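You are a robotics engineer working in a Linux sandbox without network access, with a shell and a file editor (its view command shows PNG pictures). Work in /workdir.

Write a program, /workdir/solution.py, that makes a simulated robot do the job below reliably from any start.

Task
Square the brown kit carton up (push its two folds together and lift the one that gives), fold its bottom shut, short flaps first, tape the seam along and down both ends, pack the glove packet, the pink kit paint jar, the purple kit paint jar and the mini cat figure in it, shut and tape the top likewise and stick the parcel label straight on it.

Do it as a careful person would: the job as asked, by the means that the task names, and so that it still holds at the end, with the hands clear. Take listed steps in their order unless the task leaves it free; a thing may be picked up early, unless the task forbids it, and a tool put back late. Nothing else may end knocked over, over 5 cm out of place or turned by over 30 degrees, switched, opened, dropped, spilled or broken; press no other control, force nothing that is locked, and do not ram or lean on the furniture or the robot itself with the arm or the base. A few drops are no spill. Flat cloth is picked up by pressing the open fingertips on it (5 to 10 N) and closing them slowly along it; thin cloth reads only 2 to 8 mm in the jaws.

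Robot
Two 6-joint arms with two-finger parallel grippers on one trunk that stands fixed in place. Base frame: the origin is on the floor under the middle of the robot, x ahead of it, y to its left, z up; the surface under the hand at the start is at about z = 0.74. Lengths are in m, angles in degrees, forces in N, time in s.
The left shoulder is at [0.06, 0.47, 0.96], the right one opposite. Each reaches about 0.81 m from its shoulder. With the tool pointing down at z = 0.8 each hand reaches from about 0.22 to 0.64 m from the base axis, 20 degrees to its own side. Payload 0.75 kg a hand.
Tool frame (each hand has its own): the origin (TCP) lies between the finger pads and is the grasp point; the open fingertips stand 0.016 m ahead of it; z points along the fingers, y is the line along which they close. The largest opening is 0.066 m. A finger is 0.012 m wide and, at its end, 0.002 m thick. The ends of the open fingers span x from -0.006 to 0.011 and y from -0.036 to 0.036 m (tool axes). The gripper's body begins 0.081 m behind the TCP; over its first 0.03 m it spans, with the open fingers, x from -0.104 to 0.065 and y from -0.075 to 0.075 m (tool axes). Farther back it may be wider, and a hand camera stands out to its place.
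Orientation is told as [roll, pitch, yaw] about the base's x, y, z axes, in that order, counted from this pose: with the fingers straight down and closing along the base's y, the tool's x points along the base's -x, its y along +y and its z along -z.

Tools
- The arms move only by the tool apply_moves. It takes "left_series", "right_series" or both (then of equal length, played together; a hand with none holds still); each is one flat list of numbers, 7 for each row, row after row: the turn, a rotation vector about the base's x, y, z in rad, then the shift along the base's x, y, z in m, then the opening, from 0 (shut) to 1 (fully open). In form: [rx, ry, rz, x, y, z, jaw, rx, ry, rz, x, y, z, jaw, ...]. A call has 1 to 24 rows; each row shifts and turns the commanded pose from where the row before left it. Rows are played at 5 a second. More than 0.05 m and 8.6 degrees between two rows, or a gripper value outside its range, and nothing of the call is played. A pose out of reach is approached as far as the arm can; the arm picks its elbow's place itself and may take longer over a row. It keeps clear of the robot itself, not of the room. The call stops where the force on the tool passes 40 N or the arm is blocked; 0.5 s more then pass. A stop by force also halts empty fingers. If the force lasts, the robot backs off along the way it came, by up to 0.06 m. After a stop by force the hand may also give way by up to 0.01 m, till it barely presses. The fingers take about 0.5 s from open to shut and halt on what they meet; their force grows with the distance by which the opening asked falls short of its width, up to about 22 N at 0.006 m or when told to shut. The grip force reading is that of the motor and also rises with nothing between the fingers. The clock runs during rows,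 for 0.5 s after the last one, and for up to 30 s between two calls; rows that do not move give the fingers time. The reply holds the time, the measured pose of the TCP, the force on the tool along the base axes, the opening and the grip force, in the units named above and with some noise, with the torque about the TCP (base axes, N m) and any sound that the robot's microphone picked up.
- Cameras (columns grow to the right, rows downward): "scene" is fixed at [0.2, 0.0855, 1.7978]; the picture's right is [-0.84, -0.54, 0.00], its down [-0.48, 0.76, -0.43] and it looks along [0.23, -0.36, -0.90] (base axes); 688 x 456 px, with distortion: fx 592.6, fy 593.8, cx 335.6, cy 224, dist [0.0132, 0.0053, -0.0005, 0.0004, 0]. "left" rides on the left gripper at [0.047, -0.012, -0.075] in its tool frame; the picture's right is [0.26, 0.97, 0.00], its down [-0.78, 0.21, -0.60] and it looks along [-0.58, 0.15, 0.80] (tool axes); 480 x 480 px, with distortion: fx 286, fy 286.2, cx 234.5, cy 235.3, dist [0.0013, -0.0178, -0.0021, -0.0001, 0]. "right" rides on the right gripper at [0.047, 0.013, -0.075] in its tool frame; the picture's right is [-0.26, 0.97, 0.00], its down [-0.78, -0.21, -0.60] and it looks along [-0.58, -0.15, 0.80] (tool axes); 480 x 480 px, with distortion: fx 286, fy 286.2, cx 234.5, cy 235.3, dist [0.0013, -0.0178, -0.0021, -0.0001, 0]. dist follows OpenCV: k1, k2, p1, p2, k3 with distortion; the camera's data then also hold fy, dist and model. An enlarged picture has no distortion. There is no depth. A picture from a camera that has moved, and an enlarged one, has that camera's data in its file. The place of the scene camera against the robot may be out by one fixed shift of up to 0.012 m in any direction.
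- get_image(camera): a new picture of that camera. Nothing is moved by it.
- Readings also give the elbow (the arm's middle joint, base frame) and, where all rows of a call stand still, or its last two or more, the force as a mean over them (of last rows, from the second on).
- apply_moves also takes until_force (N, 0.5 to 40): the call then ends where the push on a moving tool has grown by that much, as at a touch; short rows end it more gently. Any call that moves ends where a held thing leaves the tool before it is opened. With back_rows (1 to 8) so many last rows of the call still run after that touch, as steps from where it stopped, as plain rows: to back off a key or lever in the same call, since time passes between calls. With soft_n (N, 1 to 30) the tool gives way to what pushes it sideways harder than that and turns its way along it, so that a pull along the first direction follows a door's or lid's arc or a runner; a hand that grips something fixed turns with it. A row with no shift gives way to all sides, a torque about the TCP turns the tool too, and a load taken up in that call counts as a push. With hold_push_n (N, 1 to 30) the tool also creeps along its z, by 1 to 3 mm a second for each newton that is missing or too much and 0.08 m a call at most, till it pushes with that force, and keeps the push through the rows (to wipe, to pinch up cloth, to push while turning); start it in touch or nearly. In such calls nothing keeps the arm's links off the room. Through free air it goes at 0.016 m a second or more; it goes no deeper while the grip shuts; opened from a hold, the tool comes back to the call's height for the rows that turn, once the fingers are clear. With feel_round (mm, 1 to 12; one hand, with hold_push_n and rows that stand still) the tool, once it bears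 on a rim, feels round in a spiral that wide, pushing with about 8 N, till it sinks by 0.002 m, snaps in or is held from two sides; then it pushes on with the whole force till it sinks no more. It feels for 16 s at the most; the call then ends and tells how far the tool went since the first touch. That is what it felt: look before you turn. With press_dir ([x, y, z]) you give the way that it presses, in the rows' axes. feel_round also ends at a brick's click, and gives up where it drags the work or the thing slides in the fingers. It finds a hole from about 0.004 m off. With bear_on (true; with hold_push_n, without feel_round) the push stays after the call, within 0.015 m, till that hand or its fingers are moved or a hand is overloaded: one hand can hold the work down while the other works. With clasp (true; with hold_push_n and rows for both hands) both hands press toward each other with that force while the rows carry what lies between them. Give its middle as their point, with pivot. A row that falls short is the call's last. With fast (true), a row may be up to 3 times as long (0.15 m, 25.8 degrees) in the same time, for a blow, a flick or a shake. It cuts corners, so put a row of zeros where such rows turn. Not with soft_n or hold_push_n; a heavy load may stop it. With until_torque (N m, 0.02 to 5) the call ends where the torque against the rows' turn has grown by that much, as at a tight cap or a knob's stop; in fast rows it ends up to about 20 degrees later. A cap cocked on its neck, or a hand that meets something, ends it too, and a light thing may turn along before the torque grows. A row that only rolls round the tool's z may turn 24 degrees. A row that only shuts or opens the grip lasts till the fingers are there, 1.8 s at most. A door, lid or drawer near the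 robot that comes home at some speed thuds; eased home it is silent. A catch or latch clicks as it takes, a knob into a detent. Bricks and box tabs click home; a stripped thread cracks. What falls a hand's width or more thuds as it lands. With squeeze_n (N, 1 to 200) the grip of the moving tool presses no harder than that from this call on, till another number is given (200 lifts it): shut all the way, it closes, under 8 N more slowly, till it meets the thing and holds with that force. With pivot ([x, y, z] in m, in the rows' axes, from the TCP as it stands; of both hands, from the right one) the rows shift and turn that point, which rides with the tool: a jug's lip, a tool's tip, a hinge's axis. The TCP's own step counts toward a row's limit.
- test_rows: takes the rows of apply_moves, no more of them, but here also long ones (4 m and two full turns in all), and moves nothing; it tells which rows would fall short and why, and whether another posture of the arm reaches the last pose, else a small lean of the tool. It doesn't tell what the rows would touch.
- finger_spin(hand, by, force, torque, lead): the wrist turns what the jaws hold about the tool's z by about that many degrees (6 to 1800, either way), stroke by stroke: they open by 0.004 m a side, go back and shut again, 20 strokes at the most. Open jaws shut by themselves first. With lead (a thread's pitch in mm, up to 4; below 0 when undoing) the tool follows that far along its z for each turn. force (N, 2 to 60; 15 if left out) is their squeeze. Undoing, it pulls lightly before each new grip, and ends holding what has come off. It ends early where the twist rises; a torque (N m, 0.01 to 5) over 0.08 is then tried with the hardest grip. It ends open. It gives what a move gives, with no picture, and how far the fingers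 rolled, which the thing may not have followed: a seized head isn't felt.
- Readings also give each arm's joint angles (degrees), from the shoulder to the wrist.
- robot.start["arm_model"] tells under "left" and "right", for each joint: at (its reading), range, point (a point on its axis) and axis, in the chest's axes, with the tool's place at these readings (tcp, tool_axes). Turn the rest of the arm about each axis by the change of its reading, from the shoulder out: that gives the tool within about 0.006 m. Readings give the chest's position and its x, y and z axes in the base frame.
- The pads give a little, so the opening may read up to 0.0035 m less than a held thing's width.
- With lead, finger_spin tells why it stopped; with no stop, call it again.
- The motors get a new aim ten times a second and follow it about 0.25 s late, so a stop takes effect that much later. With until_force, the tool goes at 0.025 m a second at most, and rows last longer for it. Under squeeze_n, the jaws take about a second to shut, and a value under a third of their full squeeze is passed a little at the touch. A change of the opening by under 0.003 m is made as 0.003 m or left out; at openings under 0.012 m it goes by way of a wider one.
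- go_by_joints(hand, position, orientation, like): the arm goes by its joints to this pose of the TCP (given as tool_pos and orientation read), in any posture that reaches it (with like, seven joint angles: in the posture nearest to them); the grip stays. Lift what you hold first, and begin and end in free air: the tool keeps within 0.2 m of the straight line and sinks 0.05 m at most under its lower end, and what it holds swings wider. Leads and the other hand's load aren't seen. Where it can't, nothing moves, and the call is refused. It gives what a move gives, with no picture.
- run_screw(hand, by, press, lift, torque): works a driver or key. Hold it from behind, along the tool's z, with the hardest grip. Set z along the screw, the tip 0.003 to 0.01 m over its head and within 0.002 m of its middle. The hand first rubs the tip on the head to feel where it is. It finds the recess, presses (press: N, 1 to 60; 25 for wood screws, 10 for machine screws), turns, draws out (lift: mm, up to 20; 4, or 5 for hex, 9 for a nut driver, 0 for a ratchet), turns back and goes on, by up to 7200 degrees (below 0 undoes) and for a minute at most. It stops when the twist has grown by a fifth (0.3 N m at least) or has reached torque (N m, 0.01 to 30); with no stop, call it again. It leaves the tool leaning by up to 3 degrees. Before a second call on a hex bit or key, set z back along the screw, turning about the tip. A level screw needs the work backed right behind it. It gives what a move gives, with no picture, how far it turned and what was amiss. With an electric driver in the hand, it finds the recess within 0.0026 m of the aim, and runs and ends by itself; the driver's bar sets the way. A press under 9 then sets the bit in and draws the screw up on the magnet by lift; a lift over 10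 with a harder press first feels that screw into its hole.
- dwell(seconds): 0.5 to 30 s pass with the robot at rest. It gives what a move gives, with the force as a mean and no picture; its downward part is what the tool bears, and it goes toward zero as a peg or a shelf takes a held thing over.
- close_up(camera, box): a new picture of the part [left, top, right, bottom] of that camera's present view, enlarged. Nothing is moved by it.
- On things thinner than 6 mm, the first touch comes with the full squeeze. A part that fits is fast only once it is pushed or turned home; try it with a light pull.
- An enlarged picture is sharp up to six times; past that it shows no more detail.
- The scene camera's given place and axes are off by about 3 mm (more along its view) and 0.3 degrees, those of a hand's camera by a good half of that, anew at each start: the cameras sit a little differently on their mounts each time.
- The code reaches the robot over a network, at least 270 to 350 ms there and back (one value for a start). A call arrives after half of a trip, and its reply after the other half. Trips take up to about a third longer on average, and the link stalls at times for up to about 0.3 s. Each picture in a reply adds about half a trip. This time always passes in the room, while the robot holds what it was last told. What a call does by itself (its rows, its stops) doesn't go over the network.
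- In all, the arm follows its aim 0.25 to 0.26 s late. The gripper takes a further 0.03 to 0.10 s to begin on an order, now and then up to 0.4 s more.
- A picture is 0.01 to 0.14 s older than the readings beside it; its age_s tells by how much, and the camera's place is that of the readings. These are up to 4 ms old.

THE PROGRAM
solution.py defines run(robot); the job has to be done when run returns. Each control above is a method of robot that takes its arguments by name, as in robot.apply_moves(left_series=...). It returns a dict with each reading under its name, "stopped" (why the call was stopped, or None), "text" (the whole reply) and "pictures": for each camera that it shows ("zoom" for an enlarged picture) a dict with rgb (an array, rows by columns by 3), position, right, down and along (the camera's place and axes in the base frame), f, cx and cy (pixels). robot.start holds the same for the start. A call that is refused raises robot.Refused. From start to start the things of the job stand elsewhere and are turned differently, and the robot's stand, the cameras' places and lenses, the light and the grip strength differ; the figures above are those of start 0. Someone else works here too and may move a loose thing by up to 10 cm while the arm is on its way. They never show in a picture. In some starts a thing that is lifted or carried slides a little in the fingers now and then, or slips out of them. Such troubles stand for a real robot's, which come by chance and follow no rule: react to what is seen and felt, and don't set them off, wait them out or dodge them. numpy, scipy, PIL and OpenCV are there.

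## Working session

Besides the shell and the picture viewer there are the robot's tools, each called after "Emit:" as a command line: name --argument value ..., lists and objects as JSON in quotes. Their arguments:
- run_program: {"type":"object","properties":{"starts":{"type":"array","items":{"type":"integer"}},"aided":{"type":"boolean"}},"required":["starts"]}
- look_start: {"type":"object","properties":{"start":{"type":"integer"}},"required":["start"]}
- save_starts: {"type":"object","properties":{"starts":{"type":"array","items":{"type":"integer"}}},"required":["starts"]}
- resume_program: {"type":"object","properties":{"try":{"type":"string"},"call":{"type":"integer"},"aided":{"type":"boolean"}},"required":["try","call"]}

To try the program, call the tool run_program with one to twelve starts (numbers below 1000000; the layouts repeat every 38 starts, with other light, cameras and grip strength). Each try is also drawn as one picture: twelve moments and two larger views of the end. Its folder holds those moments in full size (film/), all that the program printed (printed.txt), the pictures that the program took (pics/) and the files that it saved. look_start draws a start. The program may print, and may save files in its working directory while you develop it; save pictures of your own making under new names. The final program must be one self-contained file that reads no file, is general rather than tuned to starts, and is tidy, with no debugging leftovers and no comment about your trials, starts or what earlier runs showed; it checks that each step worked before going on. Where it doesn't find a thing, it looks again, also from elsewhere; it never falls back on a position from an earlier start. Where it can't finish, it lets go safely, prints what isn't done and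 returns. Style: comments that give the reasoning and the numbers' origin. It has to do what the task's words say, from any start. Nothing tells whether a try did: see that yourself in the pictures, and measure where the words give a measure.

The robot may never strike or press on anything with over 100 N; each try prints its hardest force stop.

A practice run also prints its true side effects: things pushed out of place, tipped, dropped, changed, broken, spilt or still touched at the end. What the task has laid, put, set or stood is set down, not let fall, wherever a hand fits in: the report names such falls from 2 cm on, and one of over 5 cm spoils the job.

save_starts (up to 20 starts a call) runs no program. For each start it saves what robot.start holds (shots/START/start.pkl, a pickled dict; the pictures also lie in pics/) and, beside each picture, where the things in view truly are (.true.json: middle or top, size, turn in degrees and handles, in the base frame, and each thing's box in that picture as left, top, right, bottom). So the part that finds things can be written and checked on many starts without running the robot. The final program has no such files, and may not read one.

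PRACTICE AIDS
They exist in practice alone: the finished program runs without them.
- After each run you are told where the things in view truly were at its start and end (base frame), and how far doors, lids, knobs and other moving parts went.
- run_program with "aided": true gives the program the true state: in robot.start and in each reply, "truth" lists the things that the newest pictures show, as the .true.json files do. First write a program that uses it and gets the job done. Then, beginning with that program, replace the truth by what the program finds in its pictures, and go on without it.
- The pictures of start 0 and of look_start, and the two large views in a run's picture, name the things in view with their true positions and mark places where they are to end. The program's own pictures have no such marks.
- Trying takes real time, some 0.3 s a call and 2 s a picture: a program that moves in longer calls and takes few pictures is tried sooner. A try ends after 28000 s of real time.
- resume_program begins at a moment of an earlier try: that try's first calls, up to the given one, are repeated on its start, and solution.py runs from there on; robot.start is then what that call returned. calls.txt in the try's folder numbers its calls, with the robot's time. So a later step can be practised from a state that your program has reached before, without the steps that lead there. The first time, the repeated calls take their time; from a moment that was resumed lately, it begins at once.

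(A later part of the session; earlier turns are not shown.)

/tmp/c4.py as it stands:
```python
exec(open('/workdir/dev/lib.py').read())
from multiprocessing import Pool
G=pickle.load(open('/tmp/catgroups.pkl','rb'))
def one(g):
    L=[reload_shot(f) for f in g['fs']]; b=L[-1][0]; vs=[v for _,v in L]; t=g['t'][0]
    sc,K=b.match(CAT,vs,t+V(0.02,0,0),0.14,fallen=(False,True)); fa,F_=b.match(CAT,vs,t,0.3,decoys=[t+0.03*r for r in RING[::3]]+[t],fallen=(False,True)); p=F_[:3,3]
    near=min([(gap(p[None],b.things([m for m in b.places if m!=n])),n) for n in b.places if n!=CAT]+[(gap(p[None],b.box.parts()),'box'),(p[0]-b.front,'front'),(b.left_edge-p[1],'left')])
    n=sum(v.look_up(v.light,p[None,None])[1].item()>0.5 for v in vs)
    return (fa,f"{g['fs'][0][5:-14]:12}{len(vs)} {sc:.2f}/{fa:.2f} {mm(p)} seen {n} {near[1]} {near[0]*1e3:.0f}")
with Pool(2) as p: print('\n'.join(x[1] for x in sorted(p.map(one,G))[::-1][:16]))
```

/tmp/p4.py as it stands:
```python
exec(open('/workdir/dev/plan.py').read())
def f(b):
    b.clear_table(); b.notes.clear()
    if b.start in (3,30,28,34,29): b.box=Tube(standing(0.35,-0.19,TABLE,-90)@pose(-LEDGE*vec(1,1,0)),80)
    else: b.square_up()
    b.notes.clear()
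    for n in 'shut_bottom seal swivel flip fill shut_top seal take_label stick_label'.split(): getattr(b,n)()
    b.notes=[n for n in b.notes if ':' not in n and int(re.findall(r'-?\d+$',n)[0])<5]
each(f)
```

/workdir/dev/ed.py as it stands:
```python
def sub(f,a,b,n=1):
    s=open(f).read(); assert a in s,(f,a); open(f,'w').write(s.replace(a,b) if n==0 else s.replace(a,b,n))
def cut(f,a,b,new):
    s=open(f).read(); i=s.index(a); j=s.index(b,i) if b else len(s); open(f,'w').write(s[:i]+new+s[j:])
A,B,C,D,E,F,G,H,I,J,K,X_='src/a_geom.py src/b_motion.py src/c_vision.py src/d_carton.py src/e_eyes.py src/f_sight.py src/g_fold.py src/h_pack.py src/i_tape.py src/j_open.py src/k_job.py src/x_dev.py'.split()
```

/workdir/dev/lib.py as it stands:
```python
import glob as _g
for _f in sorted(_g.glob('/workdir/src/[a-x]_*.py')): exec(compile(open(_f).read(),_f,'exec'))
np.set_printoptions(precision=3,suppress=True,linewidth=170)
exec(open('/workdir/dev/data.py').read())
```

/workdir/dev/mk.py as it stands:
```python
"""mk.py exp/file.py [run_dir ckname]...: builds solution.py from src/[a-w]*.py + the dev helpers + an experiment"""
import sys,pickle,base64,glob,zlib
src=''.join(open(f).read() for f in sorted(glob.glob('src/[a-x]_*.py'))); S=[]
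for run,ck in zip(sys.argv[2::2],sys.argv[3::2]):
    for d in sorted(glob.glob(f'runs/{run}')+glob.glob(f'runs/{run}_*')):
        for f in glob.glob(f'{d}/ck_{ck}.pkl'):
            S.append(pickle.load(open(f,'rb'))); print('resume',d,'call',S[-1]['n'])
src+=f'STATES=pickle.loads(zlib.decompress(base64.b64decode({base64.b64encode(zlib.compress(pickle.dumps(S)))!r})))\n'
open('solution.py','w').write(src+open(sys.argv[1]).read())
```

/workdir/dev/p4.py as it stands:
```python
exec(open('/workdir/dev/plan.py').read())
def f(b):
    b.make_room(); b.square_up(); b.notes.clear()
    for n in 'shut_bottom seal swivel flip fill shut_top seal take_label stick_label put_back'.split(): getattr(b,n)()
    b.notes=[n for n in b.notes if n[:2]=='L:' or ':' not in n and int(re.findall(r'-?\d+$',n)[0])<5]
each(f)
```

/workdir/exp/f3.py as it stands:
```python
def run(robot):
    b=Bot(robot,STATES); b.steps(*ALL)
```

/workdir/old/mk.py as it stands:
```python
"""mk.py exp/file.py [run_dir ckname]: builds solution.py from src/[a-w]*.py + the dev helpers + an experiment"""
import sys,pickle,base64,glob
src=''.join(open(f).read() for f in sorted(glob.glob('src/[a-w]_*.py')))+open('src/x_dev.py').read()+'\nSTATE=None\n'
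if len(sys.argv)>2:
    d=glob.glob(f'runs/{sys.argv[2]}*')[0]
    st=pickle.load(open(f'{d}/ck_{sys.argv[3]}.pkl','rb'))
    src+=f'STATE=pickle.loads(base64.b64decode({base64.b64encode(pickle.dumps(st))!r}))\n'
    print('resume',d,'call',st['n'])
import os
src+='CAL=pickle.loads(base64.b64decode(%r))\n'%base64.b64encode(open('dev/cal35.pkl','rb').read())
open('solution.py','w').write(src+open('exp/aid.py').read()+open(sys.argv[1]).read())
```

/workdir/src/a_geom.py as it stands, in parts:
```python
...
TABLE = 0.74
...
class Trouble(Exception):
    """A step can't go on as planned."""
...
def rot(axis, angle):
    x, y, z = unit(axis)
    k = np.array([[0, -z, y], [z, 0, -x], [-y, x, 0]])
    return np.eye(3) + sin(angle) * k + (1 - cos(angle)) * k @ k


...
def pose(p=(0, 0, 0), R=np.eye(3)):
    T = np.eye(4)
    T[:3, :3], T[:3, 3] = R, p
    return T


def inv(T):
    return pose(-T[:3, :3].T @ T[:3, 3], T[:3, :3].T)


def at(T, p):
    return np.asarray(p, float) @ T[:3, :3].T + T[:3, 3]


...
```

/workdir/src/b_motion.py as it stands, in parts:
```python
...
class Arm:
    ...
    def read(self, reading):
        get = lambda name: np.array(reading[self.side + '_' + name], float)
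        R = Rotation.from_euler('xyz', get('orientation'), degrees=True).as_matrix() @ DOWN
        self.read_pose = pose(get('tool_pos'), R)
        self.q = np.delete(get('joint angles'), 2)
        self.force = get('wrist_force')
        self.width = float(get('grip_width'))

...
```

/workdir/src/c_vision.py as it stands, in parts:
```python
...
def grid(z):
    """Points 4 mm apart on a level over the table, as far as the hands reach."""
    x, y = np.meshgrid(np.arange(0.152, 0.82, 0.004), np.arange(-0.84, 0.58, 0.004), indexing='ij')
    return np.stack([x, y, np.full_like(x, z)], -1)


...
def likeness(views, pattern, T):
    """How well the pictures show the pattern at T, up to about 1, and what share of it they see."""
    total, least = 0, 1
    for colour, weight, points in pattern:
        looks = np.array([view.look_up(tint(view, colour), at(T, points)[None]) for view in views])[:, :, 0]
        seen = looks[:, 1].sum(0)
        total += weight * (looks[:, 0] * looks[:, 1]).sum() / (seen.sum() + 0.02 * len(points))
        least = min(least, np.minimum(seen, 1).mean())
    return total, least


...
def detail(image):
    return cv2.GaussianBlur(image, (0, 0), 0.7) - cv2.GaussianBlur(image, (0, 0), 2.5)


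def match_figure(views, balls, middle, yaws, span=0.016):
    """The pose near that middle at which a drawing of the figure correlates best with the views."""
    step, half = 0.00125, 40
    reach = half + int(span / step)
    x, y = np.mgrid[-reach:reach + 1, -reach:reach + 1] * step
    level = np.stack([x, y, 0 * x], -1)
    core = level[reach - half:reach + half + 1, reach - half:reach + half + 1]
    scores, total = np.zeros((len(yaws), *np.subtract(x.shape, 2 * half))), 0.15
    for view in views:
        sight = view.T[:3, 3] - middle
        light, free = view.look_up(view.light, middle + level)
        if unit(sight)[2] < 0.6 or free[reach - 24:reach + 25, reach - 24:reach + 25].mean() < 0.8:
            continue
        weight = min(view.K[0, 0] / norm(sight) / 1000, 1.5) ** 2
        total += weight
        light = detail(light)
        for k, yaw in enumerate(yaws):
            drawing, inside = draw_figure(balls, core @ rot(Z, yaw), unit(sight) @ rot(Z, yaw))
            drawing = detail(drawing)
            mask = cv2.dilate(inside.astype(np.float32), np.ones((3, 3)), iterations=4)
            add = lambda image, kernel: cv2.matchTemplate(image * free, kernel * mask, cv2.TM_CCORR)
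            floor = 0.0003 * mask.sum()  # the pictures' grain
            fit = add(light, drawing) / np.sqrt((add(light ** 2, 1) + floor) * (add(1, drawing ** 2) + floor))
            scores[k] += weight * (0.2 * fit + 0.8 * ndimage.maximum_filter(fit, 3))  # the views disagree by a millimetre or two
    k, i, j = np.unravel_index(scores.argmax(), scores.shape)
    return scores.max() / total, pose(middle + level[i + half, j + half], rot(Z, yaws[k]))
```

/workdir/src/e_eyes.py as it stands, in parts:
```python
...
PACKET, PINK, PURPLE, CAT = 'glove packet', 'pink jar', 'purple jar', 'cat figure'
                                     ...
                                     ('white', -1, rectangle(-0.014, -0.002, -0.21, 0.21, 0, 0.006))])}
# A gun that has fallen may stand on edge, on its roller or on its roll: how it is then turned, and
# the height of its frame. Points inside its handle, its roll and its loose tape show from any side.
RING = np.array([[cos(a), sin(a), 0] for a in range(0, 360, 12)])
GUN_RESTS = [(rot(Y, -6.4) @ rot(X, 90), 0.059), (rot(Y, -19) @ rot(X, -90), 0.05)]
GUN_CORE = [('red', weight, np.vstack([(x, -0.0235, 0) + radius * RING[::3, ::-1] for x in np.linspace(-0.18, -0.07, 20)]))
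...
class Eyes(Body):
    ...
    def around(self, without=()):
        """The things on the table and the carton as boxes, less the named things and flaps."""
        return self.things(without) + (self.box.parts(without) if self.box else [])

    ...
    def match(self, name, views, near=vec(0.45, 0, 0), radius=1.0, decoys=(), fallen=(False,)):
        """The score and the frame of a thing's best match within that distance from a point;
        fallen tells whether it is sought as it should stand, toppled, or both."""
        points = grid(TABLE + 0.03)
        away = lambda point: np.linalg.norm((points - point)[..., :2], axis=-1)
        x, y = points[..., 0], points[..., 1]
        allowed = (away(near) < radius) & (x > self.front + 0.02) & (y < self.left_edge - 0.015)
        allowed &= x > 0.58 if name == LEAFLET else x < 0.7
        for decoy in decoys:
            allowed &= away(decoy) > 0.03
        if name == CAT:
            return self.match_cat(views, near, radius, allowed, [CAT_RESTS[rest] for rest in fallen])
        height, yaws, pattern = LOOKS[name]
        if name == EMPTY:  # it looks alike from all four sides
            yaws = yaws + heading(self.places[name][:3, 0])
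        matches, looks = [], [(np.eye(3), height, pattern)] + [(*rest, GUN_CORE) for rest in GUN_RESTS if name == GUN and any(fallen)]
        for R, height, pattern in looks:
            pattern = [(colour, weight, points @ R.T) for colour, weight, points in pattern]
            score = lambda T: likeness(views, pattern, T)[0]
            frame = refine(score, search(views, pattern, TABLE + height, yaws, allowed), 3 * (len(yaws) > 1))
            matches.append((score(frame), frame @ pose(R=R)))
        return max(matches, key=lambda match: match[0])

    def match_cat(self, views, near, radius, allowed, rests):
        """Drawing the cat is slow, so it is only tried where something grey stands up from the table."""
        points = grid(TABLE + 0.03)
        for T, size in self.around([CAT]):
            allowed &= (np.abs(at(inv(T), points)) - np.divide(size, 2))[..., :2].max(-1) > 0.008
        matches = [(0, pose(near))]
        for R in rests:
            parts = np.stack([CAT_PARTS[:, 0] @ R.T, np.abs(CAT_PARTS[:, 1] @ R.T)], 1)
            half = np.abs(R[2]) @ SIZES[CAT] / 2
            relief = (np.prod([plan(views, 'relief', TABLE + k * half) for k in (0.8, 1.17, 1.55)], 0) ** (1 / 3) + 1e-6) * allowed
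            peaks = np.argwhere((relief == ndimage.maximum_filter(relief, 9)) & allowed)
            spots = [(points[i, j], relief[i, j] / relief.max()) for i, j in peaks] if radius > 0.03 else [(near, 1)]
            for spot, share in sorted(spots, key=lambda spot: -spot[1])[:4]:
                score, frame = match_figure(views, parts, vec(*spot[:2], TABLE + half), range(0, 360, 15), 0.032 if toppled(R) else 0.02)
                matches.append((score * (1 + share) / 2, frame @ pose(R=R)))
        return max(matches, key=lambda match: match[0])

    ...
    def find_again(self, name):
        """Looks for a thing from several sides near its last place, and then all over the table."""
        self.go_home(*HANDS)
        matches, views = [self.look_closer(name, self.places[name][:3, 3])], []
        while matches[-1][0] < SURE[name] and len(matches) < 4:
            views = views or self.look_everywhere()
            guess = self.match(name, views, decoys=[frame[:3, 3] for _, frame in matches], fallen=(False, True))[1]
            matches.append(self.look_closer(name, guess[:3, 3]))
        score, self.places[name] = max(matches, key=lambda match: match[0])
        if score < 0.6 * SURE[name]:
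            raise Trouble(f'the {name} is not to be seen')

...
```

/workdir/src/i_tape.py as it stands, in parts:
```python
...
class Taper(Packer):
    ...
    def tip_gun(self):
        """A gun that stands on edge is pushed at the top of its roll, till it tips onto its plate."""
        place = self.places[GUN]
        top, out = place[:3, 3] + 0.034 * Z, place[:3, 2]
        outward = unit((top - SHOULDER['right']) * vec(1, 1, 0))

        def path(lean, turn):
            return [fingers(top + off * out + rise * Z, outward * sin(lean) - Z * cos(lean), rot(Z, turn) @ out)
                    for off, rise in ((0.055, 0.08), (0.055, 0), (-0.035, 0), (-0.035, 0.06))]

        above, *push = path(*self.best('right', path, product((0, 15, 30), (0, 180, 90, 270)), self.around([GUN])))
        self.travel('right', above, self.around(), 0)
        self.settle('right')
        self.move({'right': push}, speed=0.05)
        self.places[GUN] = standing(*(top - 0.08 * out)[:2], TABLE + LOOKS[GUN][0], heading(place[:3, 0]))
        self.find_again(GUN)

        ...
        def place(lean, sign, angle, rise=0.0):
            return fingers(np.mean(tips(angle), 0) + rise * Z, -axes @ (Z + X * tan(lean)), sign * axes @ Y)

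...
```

```bash
cd /workdir && cp -r src old/src_b120 && cat > /tmp/e.py <<'EOF'
exec(open('dev/ed.py').read())
sub(C,"    scores, total = np.zeros((len(yaws), *np.subtract(x.shape, 2 * half))), 0.15\n","    scores, weights = np.zeros((len(yaws), *np.subtract(x.shape, 2 * half))), []\n")
sub(C,"        total += weight\n        light = detail(light)","        weights.append(weight)\n        light = detail(light)")
sub(C,"    return scores.max() / total, pose(","    trust = min(1, (len(weights) + 1) / (min(len(views), 3) + 1))  # a smudge may pass for the figure from one side\n    return trust * scores.max() / (sum(weights) + 0.15), pose(")
sub(E,"""        points = grid(TABLE + 0.03)
        for T, size in self.around([CAT]):
            allowed &= (np.abs(at(inv(T), points)) - np.divide(size, 2))[..., :2].max(-1) > 0.008
        matches = [(0, pose(near))]
""","""        def vacant(points):
            return np.min([(np.abs(at(inv(T), points)) - np.divide(size, 2))[..., :2].max(-1) for T, size in self.around([CAT])], 0) > 0.008

        points, matches = grid(TABLE + 0.03), [(0, pose(near))]
        allowed = allowed & vacant(points)
""")
sub(E,"matches.append((score * (1 + share) / 2, frame @ pose(R=R)))","matches.append((score * (1 + share) * (1 + vacant(frame[:3, 3])) / 4, frame @ pose(R=R)))")
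sub(E,"        score, self.places[name] = max(matches, key=lambda match: match[0])\n        if score < 0.6","        score, self.places[name] = max(matches, key=lambda match: match[0] * (1.3 if match is matches[0] else 1))\n        if score < 0.6")
sub(E,"""# A gun that has fallen may stand on edge, on its roller or on its roll: how it is then turned, and
# the height of its frame.""","""# A gun that has fallen may stand on its roller, on its roll, or lie upside down: how it is then turned, and
# the height of its frame.""")
sub(E,"(rot(Y, -19) @ rot(X, -90), 0.05)]","(rot(Y, -19) @ rot(X, -90), 0.05), (rot(X, 180), 0.027)]")
sub(I,"""        top, out = place[:3, 3] + 0.034 * Z, place[:3, 2]
""","""        top, out = place[:3, 3] + 0.034 * Z, place[:3, 2]
        if out[2] < -0.5:
            raise Trouble('the tape gun has fallen upside down')
""")
EOF
python3 /tmp/e.py && OMP_NUM_THREADS=1 timeout 560 python3 /tmp/c4.py
```

```text
117_start0  3 0.45/0.24 [532, -8, 778] seen 3 label feeder 13
116_start10 5 0.37/0.23 [651, 243, 778] seen 4 label feeder 11
116_start25 5 0.38/0.22 [454, 143, 778] seen 3 label feeder 83
120_start18 3 0.43/0.21 [702, 62, 756] seen 2 leaflet 26
120_start26 5 0.32/0.20 [295, 250, 756] seen 3 pink jar 18
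117_start4  5 0.37/0.20 [463, 326, 756] seen 3 label feeder 26
118_start11 5 0.30/0.19 [509, 188, 778] seen 5 label feeder 11
118_start9  5 0.36/0.19 [527, 193, 756] seen 5 label feeder 14
117_start8  5 0.33/0.19 [346, 139, 778] seen 3 box 64
116_start36 5 0.46/0.19 [644, 218, 778] seen 5 label feeder 26
120_start18 5 0.31/0.19 [305, -154, 778] seen 3 box 37
118_start11 5 0.60/0.17 [391, 20, 778] seen 5 pink jar 16
120_start7  5 0.50/0.17 [608, 150, 778] seen 5 label feeder 21
118_start15 5 0.35/0.16 [581, 187, 756] seen 2 glove packet 32
119_start30 5 0.31/0.15 [433, 62, 778] seen 4 label feeder 9
116_start30 5 0.30/0.15 [433, 62, 778] seen 4 label feeder 8
```

```bash
cd /workdir && cat src/g_fold.py
```

```text
# ---------------------------------------------------------------- folding
# A crease springs back by up to 58 degrees. A short flap therefore stays shut only if it has
# been pressed far into the carton; the long ones can't be, and are held until they are taped.

LONG = {'left': 'left', 'right': 'right'}  # which hand takes which flap
SHORT = {'left': 'near', 'right': 'far'}
PINCH = 0.044  # how far from its crease a flap is held
# Spots on the top at which the carton is slid: in the corners, where two walls bear, or near the
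# edges of long flaps that stand half open.
CORNER_SPOTS, EDGE_SPOTS = ([vec(sx * x, sy * y, BOARD) for sx in (1, -1) for sy in (1, -1)] for x, y in ((0.095, 0.06), (0.097, 0.03)))
LEFT_REACH = 0.61  # from the left shoulder, with the fingertip pointing down


class Folder(Watcher):
    def insist(self, step, done, fault, tries=3, **swings):
        """Does a step until the carton is seen to be as wanted. If the step breaks off, the hands
        let go, and it begins anew from what is then seen."""
        for _ in range(tries):
            if done():
                return
            try:
                step()
            except Trouble as trouble:
                self.report(f'Trying again, as {trouble}.')
                self.withdraw()
            self.find_box(**swings)
        if not done():
            raise Trouble(fault)

    def report(self, text):
        print(text)

    def withdraw(self):
        """Frees the empty hands from the carton, and puts the gun back."""
        for side, arm in self.arms.items():
            if not len(arm.load) and norm(arm.goal - self.homes[side]) > 0.001:
                self.let_go(side)

    def pinch(self, side, name, later=(), leans=(0, 12, -12, 24, -24, 34, -34, 44, -44), beside=None):
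        """Takes a flap from above, in a way that allows the carton these later poses."""
        hinge = self.box.hinge(name, self.box.flaps[name])

        def path(lean, tilt, sign):
            T = hinge @ pose((0, BOARD / 2, PINCH), rot(X, -tilt)) @ fingers(0 * X, tan(lean) * X - Z, sign * Y)
            return [shifted(T, 0.05 * hinge[:3, 2]), T] + [K @ inv(self.box.frame) @ T for K in self.way_through(later)]

        # The carton moves with the hand, so only the first two poses have to keep clear of it.
        reached = lambda way: self.rate(side, [path(*way)], self.things(), beside=[self.homes[OTHER[side]]])[0] > 0.004
        groups = [filter(reached, product(leans, [tilt], (1, -1))) for tilt in (0, 12)]
        way = self.prefer(side, lambda *way: path(*way)[:2], groups, self.around([name]), 0.04, beside)
        above, T = path(*way)[:2]
        self.travel(side, above, self.around(), 0.04)
        self.settle(side)
        self.move({side: T}, speed=0.08)
        self.grip(side, 0, rest=2, squeeze_n=200)
        self.box.frame = shifted(self.box.frame, -PINCH * sin(way[1]) * hinge[:3, 1] * (1, 1, 0))  # tilted pads tilt the flap
        self.check_pinch(side)

    def check_pinch(self, side):
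        if not 0.0015 < self.arms[side].width < 0.007:
            raise Trouble(f'the {side} hand does not hold the flap')

    def let_go(self, *sides):
        self.play({}, jaws=dict.fromkeys(sides, 0.04), rest=1)
        self.back_off(*sides, by=0.06, astride=True)

    def way_through(self, stations):
        return [between(A, B, k / 3) for A, B in zip([self.box.frame, *stations], stations) for k in range(1, 4)]

    def drag(self, sides, stations):
        """Slides the carton through these poses by the flaps that are pinched."""
        frames = self.way_through(stations)
        holds = {side: inv(self.box.frame) @ self.arms[side].goal for side in sides}
        self.move({side: [K @ hold for K in frames] for side, hold in holds.items()}, speed=0.07, turn=25)
        self.box.frame = frames[-1]
        for side in sides:
            self.check_pinch(side)

    def slide(self, spots, goal, rise=0.0):
        """Slides the carton to the goal under fingertips that press on these spots of its top, which
        may stand higher by rise. Only their ends grip well, so they lean by 18 degrees at the most.
        A hand that works alone is open, as the carton would swivel under a single point."""
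        frames, width = [between(self.box.frame, goal, k / 6) for k in range(7)], OPENING * (len(spots) == 1)
        middle, rise, paths = at(frames[3], np.mean(list(spots.values()), 0)), rise + 0.03, {}
        for side, spot in spots.items():
            tips = np.array([at(K, spot) for K in frames])
            outward = unit((tips[3] - SHOULDER[side]) * (1, 1, 0))
            path = lambda lean, turn, rise=0: [fingers(tip + rise * Z, outward * sin(lean) - Z * cos(lean), rot(Z, turn) @ outward) for tip in tips]
            # The hand is widest toward its -x, which is kept away from the other hand.
            ways = [way for way in product((0, 10, 18), range(0, 360, 30)) for T in path(*way)[:1]
                    if T[:3, 0] @ (middle - tips[3]) > -1e-6 and abs(T[2, 1]) * width < 1e-6]
            beside = [shifted(T, rise * Z) for T in paths['left'][2:5]] if paths else [self.homes[OTHER[side]]]
            paths[side] = path(*self.best(side, lambda *way: path(*way, rise)[::3], ways, self.things(), width, beside))
        for side, path in paths.items():
            self.travel(side, shifted(path[0], rise * Z), self.around(), width)
        self.settle(*spots)
        self.move({side: shifted(path[0], 0.006 * Z) for side, path in paths.items()}, speed=0.08)
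        self.lower(spots, 4.5, 0.03)
        paths = {side: [shifted(T, Z * (self.arms[side].goal - path[0])[2, 3]) for T in path[1:]] for side, path in paths.items()}
        self.move(paths, speed=0.05, turn=20)
        # The arms trail their aim, and the pads give by 3 mm.
        beyond = {side: 0.003 * unit((path[-1] - path[-2])[:3, 3] + 1e-9) - self.arms[side].lag * vec(1, 1, 0) for side, path in paths.items()}
        self.move({side: shifted(path[-1], beyond[side]) for side, path in paths.items()}, speed=0.05)
        self.move({side: shifted(path[-1], (0.015 + rise) * Z) for side, path in paths.items()}, speed=0.08)
        self.box.frame = goal

    def slide_box(self, goal):
        """Slides the standing carton to the goal, but turns it only as far as the left hand can follow."""
        start, turn = self.box.frame, np.degrees(norm(turn_between(self.box.frame, goal)))
        spots, rise = (CORNER_SPOTS, 0) if min(self.box.flaps[name] for name in LONG) > 75 else (EDGE_SPOTS, 0.04)

        def leg(spot, share):
            end = pose(goal[:3, 3], between(start, goal, share)[:3, :3])
            reach = max(norm((at(between(start, end, k / 3), spot) - SHOULDER['left'])[:2]) for k in range(4))
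            return share * turn - 5000 * max(reach - LEFT_REACH, 0) - 10 * reach, spot, end

        shares = np.linspace(0, min(100 / (turn + 1e-9), 1), 21)
        _, spot, end = max((leg(spot, share) for spot in spots for share in shares), key=lambda leg: leg[0])
        self.slide({'left': spot, 'right': spot * (-1, -1, 1)}, end, rise)

    def off_place(self, goal):
        """How far the carton's corners are from where they should be."""
        corners = CORNERS * (LENGTH, WIDTH, 0)
        return np.linalg.norm(at(self.box.frame, corners) - at(goal, corners), axis=1).max()

    def place_box(self, *stations, within=0.025):
        """With an upright short flap in either hand the carton follows exactly, also when it is
        full. Once they are folded, one hand takes it by a long flap, and after that it is slid."""
        def step():
            if max(self.box.flaps[name] for name in LONG) > 30:
                return self.slide_box(stations[-1])
            hands = SHORT if max(self.box.flaps[name] for name in SHORT.values()) < 30 else {'right': 'right'}
            if 'left' not in hands and self.box.flaps['right'] < -30:  # the right hand can't get outside that
                hands = {'left': 'left'}
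            way = stations if self.off_place(stations[-1]) > 0.08 else stations[-1:]
            for side, name in hands.items():
                self.pinch(side, name, way)
            self.drag(hands, way)
            self.let_go(*hands)

        self.insist(step, lambda: self.off_place(stations[-1]) < within, 'the carton cannot be brought to its place', 7)

    def plan_stroke(self, side, name, angles, radius, leans, along=0 * X, inside=False, leeway=0.0, beside=None, upright=False):
        """The poses in which shut fingers turn a flap through these angles, after one that is clear of it.

        A fingertip doesn't slide on the board, so it follows the arc of one point of the flap.
        leans gives how far the finger leans outward at the first and at the last angle."""
        axes, out = self.box.frame[:3, :3], SIDES[name][0]

        def poses(more, aside, turn, over, some=angles[::3] + angles[-1:]):
            path = []
            for angle in some:
                share = np.clip((angle - angles[0]) / (angles[-1] - angles[0]) * 1.4 - 0.4, 0, 1)
                lean = leans[0] + more + share * (leans[1] - leans[0] - more)
                # A flap that hangs outward meets the finger's flank, 25 degrees off its axis, with its
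                # edge. That has to slide up the flank, or its friction lifts the carton.
                flank = 0 if inside else max(25 - lean - angle, 0)
                edge = (FLAP - radius) * (1 - 0.25 * sin(flank))
                tip = self.box.on_flap(name, angle, FLAP - edge * cos(flank), np.cross(out, Z) @ along + leeway * np.tanh(over),
                                       -BOARD if inside else edge * sin(flank))
                down = Z + out * tan(lean) + np.cross(out, Z) * tan(aside)
                path.append(fingers(tip, -axes @ down, axes @ rot(Z, turn) @ X))
            offs = [(0, -0.02, 0.035), (0, -0.02, 0)] if inside else [(0, 0.03, 0)]
            return [shifted(path[0], self.box.hinge(name, max(angles[0], 0))[:3, :3] @ off) for off in offs] + path

        options = product((0, 10), (0, 8, -8) if upright else (0, 15, -15, 30, -30, 40, -40), range(0, 360, 45), [0])
        boxes = self.around(LONG if name in LONG else [name])
        return poses(*self.best(side, poses, options, boxes, 0, beside, (0, 0 if upright else 4, 10, 0.3)), angles)

    def bend(self, strokes, holder=None):
        for side, stroke in strokes.items():
            self.travel(side, stroke[0], self.around(), 0)
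        self.settle(*strokes)
        paths = {side: stroke[1:] + stroke[-1:] for side, stroke in strokes.items()}
        # The arm that holds an upright flap is pushed off its aim by up to 35 mm; with one that hangs, by half that.
        if not holder:
            self.trace(paths)
        elif not self.trace({**paths, holder: [self.arms[holder].tcp] * len(stroke)}, give_up=0.03 if self.box.flaps[holder] < -20 else 0.045):
            raise Trouble('the carton gives way instead of its flap')

    def unbend(self, strokes, flaps, seconds=8):
        """Holds the flaps till their creases have set, and lets them spring back against the fingers."""
        self.call('dwell', seconds=seconds)
        for side, name in flaps.items():
            _, out, up = at(inv(self.box.hinge(name, 0)) @ self.arms[side].tcp, (0.003, 0, 0.016))
            angle = wrap(heading([up, -out]) + np.degrees(BOARD / np.hypot(out, up)) - 30) + 30
            self.box.flaps[name] = np.sign(angle) * (abs(angle) - 17) / 1.445  # measured on these creases
        self.move({side: stroke[:-1][-5:][::-2] for side, stroke in strokes.items()}, speed=0.08)
        self.back_off(*strokes, by=0.02)

    def fold(self, side, name, *how, **more):
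        strokes = {side: self.plan_stroke(side, name, *how, **more)}
        self.bend(strokes)
        self.unbend(strokes, {side: name})

    def fold_short(self, side, name, last, along=0 * X):
        # The finger leans outward to clear the upright flap's edge, and ends upright inside.
        first = min(self.box.flaps[name] - 5, 60)
        angles = [angle for angle in (0, 15, 30, 42, 54, 64, 72, 80, 88, 100, 115, 130, 142, last) if angle > first - 8]
        self.fold(side, name, angles, 0.046, (15, -8), along, leeway=0.03 - 0.6 * norm(along))

    def fold_long(self):
        """The carton is too light to stay put. So the left hand holds its flap while the right one
        folds its own, and that fingertip, upright, then keeps the carton down for the left hand."""
        strokes = {}
        for side, radius, lean, along in (('left', 0.055, 32, 0.03), ('right', 0.052, 10, 0.003)):
            first = self.box.flaps[side] - 2
            angles = list(np.linspace(first, 90, max(int((90 - first) / 14), 2) + 2))
            strokes[side] = self.plan_stroke(side, side, angles, radius, (25 - min(first, 0) / 3, lean), along * X,
                                             beside=strokes.get('left', [self.homes['right']])[-3:], upright=side == 'right')
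        holder = 'left' if max(self.box.flaps[name] for name in LONG) < 30 else None
        if holder:
            self.pinch('left', 'left', beside=strokes['right'])
            # A flap that hangs outward is pushed upward at first, which tips the carton unless
            # the crease of the other one bears against that.
            angle = self.box.flaps['left']
            brace = [self.box.hinge('left', angle + more) @ inv(self.box.hinge('left', angle)) @ self.left.goal for more in (0, 10, 20, 30)]
            if angle < -35 and self.rate('left', [brace], self.things(), beside=strokes['right'])[0] > 0.003:
                self.move({'left': brace}, speed=0.05, turn=20)
        self.bend({'right': strokes['right']}, holder)
        self.lower(['right'], 5, 0.012)
        self.box.flaps['right'] = 90
        if holder:
            self.let_go('left')
        self.bend({'left': strokes['left']})
        # The fingers go back no farther than the flaps follow, lest they hook the edges.
        for side, seconds in (('left', 8), ('right', 0.5)):
            self.unbend({side: strokes[side][-4:]}, {side: side}, seconds)

    def splay(self):
        """The hand is wider than the carton, so the long flaps have to hang outward. Both hands
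        pull against each other."""
        strokes = {}
        for side in HANDS:
            strokes[side] = self.plan_stroke(side, side, [0, -20, -40, -60, -80, -98], 0.06, (15, 20), inside=True, beside=strokes.get('left'))
        self.bend(strokes)
        self.unbend(strokes, LONG)
```

```bash
cd /workdir && OMP_NUM_THREADS=1 timeout 560 python3 dev/p4.py 31 32 34 35 37 14 15 30 6 0 3 28 && python3 dev/mk.py exp/f3.py
```

```text
31 L:(-1, -20)  [734 calls 3554 rows 36s]
32 L:(1, -20)  [751 calls 4070 rows 33s]
34 L:(1, -20)  [692 calls 3456 rows 86s]
35 L:(1, -20)  [666 calls 3189 rows 16s]
37 L:(1, -20)  [720 calls 3535 rows 31s]
14 L:(1, -20)  [712 calls 3712 rows 20s]
15 L:(-1, -20)  [708 calls 3406 rows 19s]
30 L:(-1, 20)  [726 calls 3433 rows 29s]
6 L:(-1, -20)  [652 calls 3093 rows 25s]
0 L:(1, -20)  [729 calls 3466 rows 21s]
3 L:(-1, -20)  [753 calls 3647 rows 29s]
28 L:(1, -20)  [715 calls 3513 rows 67s]
```

Emit:
run_program --starts '[31,32,34,35,37,14,15,30,6,41,55,66]' --aided true

```text
start 31: the program ran to its end; ended at 153 s after 75 calls; force stops 0; side effects: none; picture: runs/121_start31/film.png
truly, at the start (base frame, m): brown kit carton middle [0.386, -0.28, 0.742], turned -61.0 degrees; glove packet middle [0.331, -0.059, 0.753], turned -159.0 degrees; brown kit carton inside top [0.347, -0.301, 0.818], turned -61.0 degrees; kit paint jar middle [0.467, 0.012, 0.765], turned 171.0 degrees; kit paint jar middle [0.323, 0.225, 0.765], turned -114.0 degrees; mini cat figure middle [0.49, -0.06, 0.778], turned -172.0 degrees; parcel label middle [0.427, 0.132, 0.815], turned -81.0 degrees; brown kit carton left bottom flap middle [0.295, -0.289, 0.748], turned to 0.0 degrees (shut 90.0, open 0.0); brown kit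 carton front bottom flap middle [0.308, -0.322, 0.742], turned to 0.0 degrees (shut 90.0, open 0.0); brown kit carton left wall middle [0.369, -0.249, 0.748], turned to 2.0 degrees (shut 90.0, open 0.0); brown kit carton back bottom flap middle [0.379, -0.454, 0.751], turned to 0.0 degrees (shut 90.0, open 0.0); brown kit carton left top flap middle [0.444, -0.208, 0.748], turned to 0.0 degrees (shut 90.0, open 0.0); brown kit carton back wall middle [0.458, -0.411, 0.751], turned to 178.0 degrees (shut 90.0, open 0.0); brown kit carton front top flap middle [0.464, -0.237, 0.742], turned to 0.0 degrees (shut 90.0, open 0.0); brown kit carton back top flap middle [0.536, -0.369, 0.751], turned to 0.0 degrees (shut 90.0, open 0.0); label feeder middle [0.453, 0.136, 0.777], turned -81.0 degrees
truly, at the end (base frame, m): brown kit carton middle [0.386, -0.28, 0.742], turned -61.0 degrees; glove packet middle [0.331, -0.059, 0.753], turned -159.0 degrees; brown kit carton inside top [0.347, -0.301, 0.818], turned -61.0 degrees; kit paint jar middle [0.409, 0.318, 0.765], turned 30.0 degrees; kit paint jar middle [0.325, 0.32, 0.765], turned -113.0 degrees; mini cat figure middle [0.49, -0.06, 0.778], turned -172.0 degrees; parcel label middle [0.427, 0.132, 0.815], turned -81.0 degrees; brown kit carton left top flap middle [0.444, -0.208, 0.748], turned to 0.0 degrees (shut 90.0, open 0.0); brown kit carton front top flap middle [0.464, -0.237, 0.742], turned to 0.0 degrees (shut 90.0, open 0.0); label feeder middle [0.453, 0.136, 0.777], turned -81.0 degrees; brown kit carton left wall middle [0.369, -0.249, 0.748], turned to 2.0 degrees (shut 90.0, open 0.0); brown kit carton back bottom flap middle [0.379, -0.454, 0.751], turned to 0.0 degrees (shut 90.0, open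 0.0); brown kit carton front bottom flap middle [0.308, -0.322, 0.742], turned to 0.0 degrees (shut 90.0, open 0.0); leaflet middle [0.741, -0.249, 0.873], turned -89.0 degrees; brown kit carton left bottom flap middle [0.295, -0.289, 0.748], turned to 0.0 degrees (shut 90.0, open 0.0); brown kit carton back top flap middle [0.536, -0.369, 0.751], turned to 0.0 degrees (shut 90.0, open 0.0)
truly, parts that move: brown kit carton left bottom flap turns from 90 (shut) to 0 (open) degrees: 0 at the start, 0 to 0 on the way, 0 at the end; brown kit carton front bottom flap turns from 90 (shut) to 0 (open) degrees: 0 at the start, 0 to 0 on the way, 0 at the end; brown kit carton left wall turns from 90 (shut) to 0 (open) degrees: 2 at the start, 2 to 2 on the way, 2 at the end; brown kit carton back bottom flap turns from 90 (shut) to 0 (open) degrees: 0 at the start, 0 to 0 on the way, 0 at the end; brown kit carton left top flap turns from 90 (shut) to 0 (open) degrees: 0 at the start, 0 to 0 on the way, 0 at the end; brown kit carton back wall turns from 90 (shut) to 0 (open) degrees: 178 at the start, 178 to 178 on the way, 178 at the end; brown kit carton front top flap turns from 90 (shut) to 0 (open) degrees: 0 at the start, 0 to 0 on the way, 0 at the end; brown kit carton back top flap turns from 90 (shut) to 0 (open) degrees: 0 at the start, 0 to 0 on the way, 0 at the end

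start 32: the program ran to its end; ended at 1797 s after 945 calls; force stops 0; side effects: none; picture: runs/121_start32/film.png
truly, at the start (base frame, m): glove packet middle [0.381, -0.085, 0.753], turned -146.0 degrees; brown kit carton inside top [0.488, -0.31, 0.818], turned -72.0 degrees; kit paint jar middle [0.557, -0.031, 0.765], turned -141.0 degrees; kit paint jar middle [0.373, 0.179, 0.765], turned -76.0 degrees; mini cat figure middle [0.537, -0.126, 0.778], turned 79.0 degrees; parcel label middle [0.545, 0.103, 0.815], turned -104.0 degrees; label feeder middle [0.571, 0.097, 0.777], turned -104.0 degrees; brown kit carton front bottom flap middle [0.446, -0.324, 0.742], turned to 0.0 degrees (shut 90.0, open 0.0); brown kit carton left bottom flap middle [0.439, -0.29, 0.748], turned to 0.0 degrees (shut 90.0, open 0.0); brown kit carton back bottom flap middle [0.494, -0.467, 0.751], turned to 0.0 degrees (shut 90.0, open 0.0); brown kit carton right bottom flap middle [0.508, -0.499, 0.744], turned to -0.0 degrees (shut 90.0, open 0.0); brown kit carton left wall middle [0.52, -0.263, 0.748], turned to 2.0 degrees (shut 90.0, open 0.0); brown kit carton back wall middle [0.578, -0.439, 0.751], turned to 178.0 degrees (shut 90.0, open 0.0); brown kit carton right wall middle [0.589, -0.472, 0.744], turned to 2.0 degrees (shut 90.0, open 0.0); brown kit carton left top flap middle [0.6, -0.236, 0.748], turned to 0.0 degrees (shut 90.0, open 0.0); brown kit carton front top flap middle [0.615, -0.268, 0.742], turned to 0.0 degrees (shut 90.0, open 0.0)
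truly, at the end (base frame, m): brown kit carton middle [0.423, -0.069, 0.792], turned -54.0 degrees; mini cat figure middle [0.362, -0.103, 0.782], turned -55.0 degrees; parcel label middle [0.545, 0.103, 0.815], turned -104.0 degrees; brown kit carton left wall middle [0.297, -0.027, 0.792], turned to 87.6 degrees (shut 90.0, open 0.0); brown kit carton left top flap middle [0.32, -0.057, 0.839], turned to 90.3 degrees (shut 90.0, open 0.0); red tape gun middle [0.445, -0.675, 0.769], turned -11.0 degrees; brown kit carton front top flap middle [0.392, -0.091, 0.843], turned to 90.3 degrees (shut 90.0, open 0.0); label feeder middle [0.571, 0.097, 0.777], turned -104.0 degrees
truly, parts that move: brown kit carton front bottom flap turns from 90 (shut) to 0 (open) degrees: 0 at the start, -2 to 90.4 on the way, 90 at the end; brown kit carton left bottom flap turns from 90 (shut) to 0 (open) degrees: 0 at the start, -0.9 to 154.8 on the way, 89.7 at the end; brown kit carton back bottom flap turns from 90 (shut) to 0 (open) degrees: 0 at the start, -7.7 to 90.4 on the way, 90 at the end; brown kit carton right bottom flap turns from 90 (shut) to 0 (open) degrees: -0 at the start, -0 to 152.3 on the way, 89.7 at the end; brown kit carton left wall turns from 90 (shut) to 0 (open) degrees: 2 at the start, 2 to 135 on the way, 87.6 at the end; brown kit carton back wall turns from 90 (shut) to 0 (open) degrees: 178 at the start, 45 to 178 on the way, 92.4 at the end; brown kit carton right wall turns from 90 (shut) to 0 (open) degrees: 2 at the start, 2 to 135 on the way, 87.6 at the end; brown kit carton left top flap turns from 90 (shut) to 0 (open) degrees: 0 at the start, 0 to 148.8 on the way, 90.3 at the end

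start 34: the program ran to its end; ended at 1761 s after 970 calls; force stops 0; side effects: none; picture: runs/121_start34/film.png
truly, at the start (base frame, m): brown kit carton middle [0.337, -0.13, 0.742], turned -85.0 degrees; glove packet middle [0.339, 0.131, 0.753], turned -43.0 degrees; brown kit carton inside top [0.292, -0.134, 0.818], turned -85.0 degrees; kit paint jar middle [0.391, 0.276, 0.765], turned 157.0 degrees; kit paint jar middle [0.451, 0.077, 0.765], turned 100.0 degrees; mini cat figure middle [0.294, 0.23, 0.778], turned 0.0 degrees; parcel label middle [0.582, 0.225, 0.815], turned -91.0 degrees; brown kit carton left wall middle [0.334, -0.095, 0.748], turned to 2.0 degrees (shut 90.0, open 0.0); brown kit carton left top flap middle [0.418, -0.088, 0.748], turned to 0.0 degrees (shut 90.0, open 0.0); brown kit carton left bottom flap middle [0.249, -0.102, 0.748], turned to 0.0 degrees (shut 90.0, open 0.0); brown kit carton front top flap middle [0.425, -0.123, 0.742], turned to 0.0 degrees (shut 90.0, open 0.0); brown kit carton front bottom flap middle [0.248, -0.138, 0.742], turned to 0.0 degrees (shut 90.0, open 0.0); brown kit carton back wall middle [0.349, -0.28, 0.751], turned to 178.0 degrees (shut 90.0, open 0.0); label feeder middle [0.608, 0.225, 0.777], turned -91.0 degrees; brown kit carton back top flap middle [0.437, -0.272, 0.751], turned to 0.0 degrees (shut 90.0, open 0.0); brown kit carton back bottom flap middle [0.26, -0.287, 0.751], turned to 0.0 degrees (shut 90.0, open 0.0)
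truly, at the end (base frame, m): brown kit carton middle [0.282, -0.163, 0.792], turned 119.0 degrees; mini cat figure middle [0.349, -0.128, 0.782], turned -60.0 degrees; parcel label middle [0.374, -0.104, 0.845], turned -151.0 degrees; brown kit carton left top flap middle [0.382, -0.188, 0.837], turned to 93.1 degrees (shut 90.0, open 0.0); brown kit carton left wall middle [0.402, -0.221, 0.792], turned to 87.4 degrees (shut 90.0, open 0.0); brown kit carton front top flap middle [0.315, -0.144, 0.843], turned to 90.3 degrees (shut 90.0, open 0.0); brown kit carton right wall middle [0.293, -0.025, 0.792], turned to 87.4 degrees (shut 90.0, open 0.0); brown kit carton right top flap middle [0.313, -0.058, 0.838], turned to 91.5 degrees (shut 90.0, open 0.0); brown kit carton back top flap middle [0.38, -0.101, 0.843], turned to 90.3 degrees (shut 90.0, open 0.0); red tape gun middle [0.549, -0.554, 0.769], turned -4.0 degrees; label feeder middle [0.608, 0.225, 0.777], turned -91.0 degrees; brown kit carton back wall middle [0.413, -0.083, 0.792], turned to 92.6 degrees (shut 90.0, open 0.0)
truly, parts that move: brown kit carton left wall turns from 90 (shut) to 0 (open) degrees: 2 at the start, 2 to 135 on the way, 87.4 at the end; brown kit carton left top flap turns from 90 (shut) to 0 (open) degrees: 0 at the start, -1.9 to 154.7 on the way, 93.1 at the end; brown kit carton left bottom flap turns from 90 (shut) to 0 (open) degrees: 0 at the start, 0 to 151.9 on the way, 89.7 at the end; brown kit carton front top flap turns from 90 (shut) to 0 (open) degrees: 0 at the start, -101.6 to 90.4 on the way, 90.3 at the end; brown kit carton front bottom flap turns from 90 (shut) to 0 (open) degrees: 0 at the start, -2.6 to 90.4 on the way, 90 at the end; brown kit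 carton back wall turns from 90 (shut) to 0 (open) degrees: 178 at the start, 45 to 178 on the way, 92.6 at the end; brown kit carton back top flap turns from 90 (shut) to 0 (open) degrees: 0 at the start, -101.8 to 90.4 on the way, 90.3 at the end; brown kit carton back bottom flap turns from 90 (shut) to 0 (open) degrees: 0 at the start, -8.1 to 90.4 on the way, 90 at the end

start 35: the program ran to its end; ended at 1760 s after 951 calls; force stops 0; side effects: none; picture: runs/121_start35/film.png
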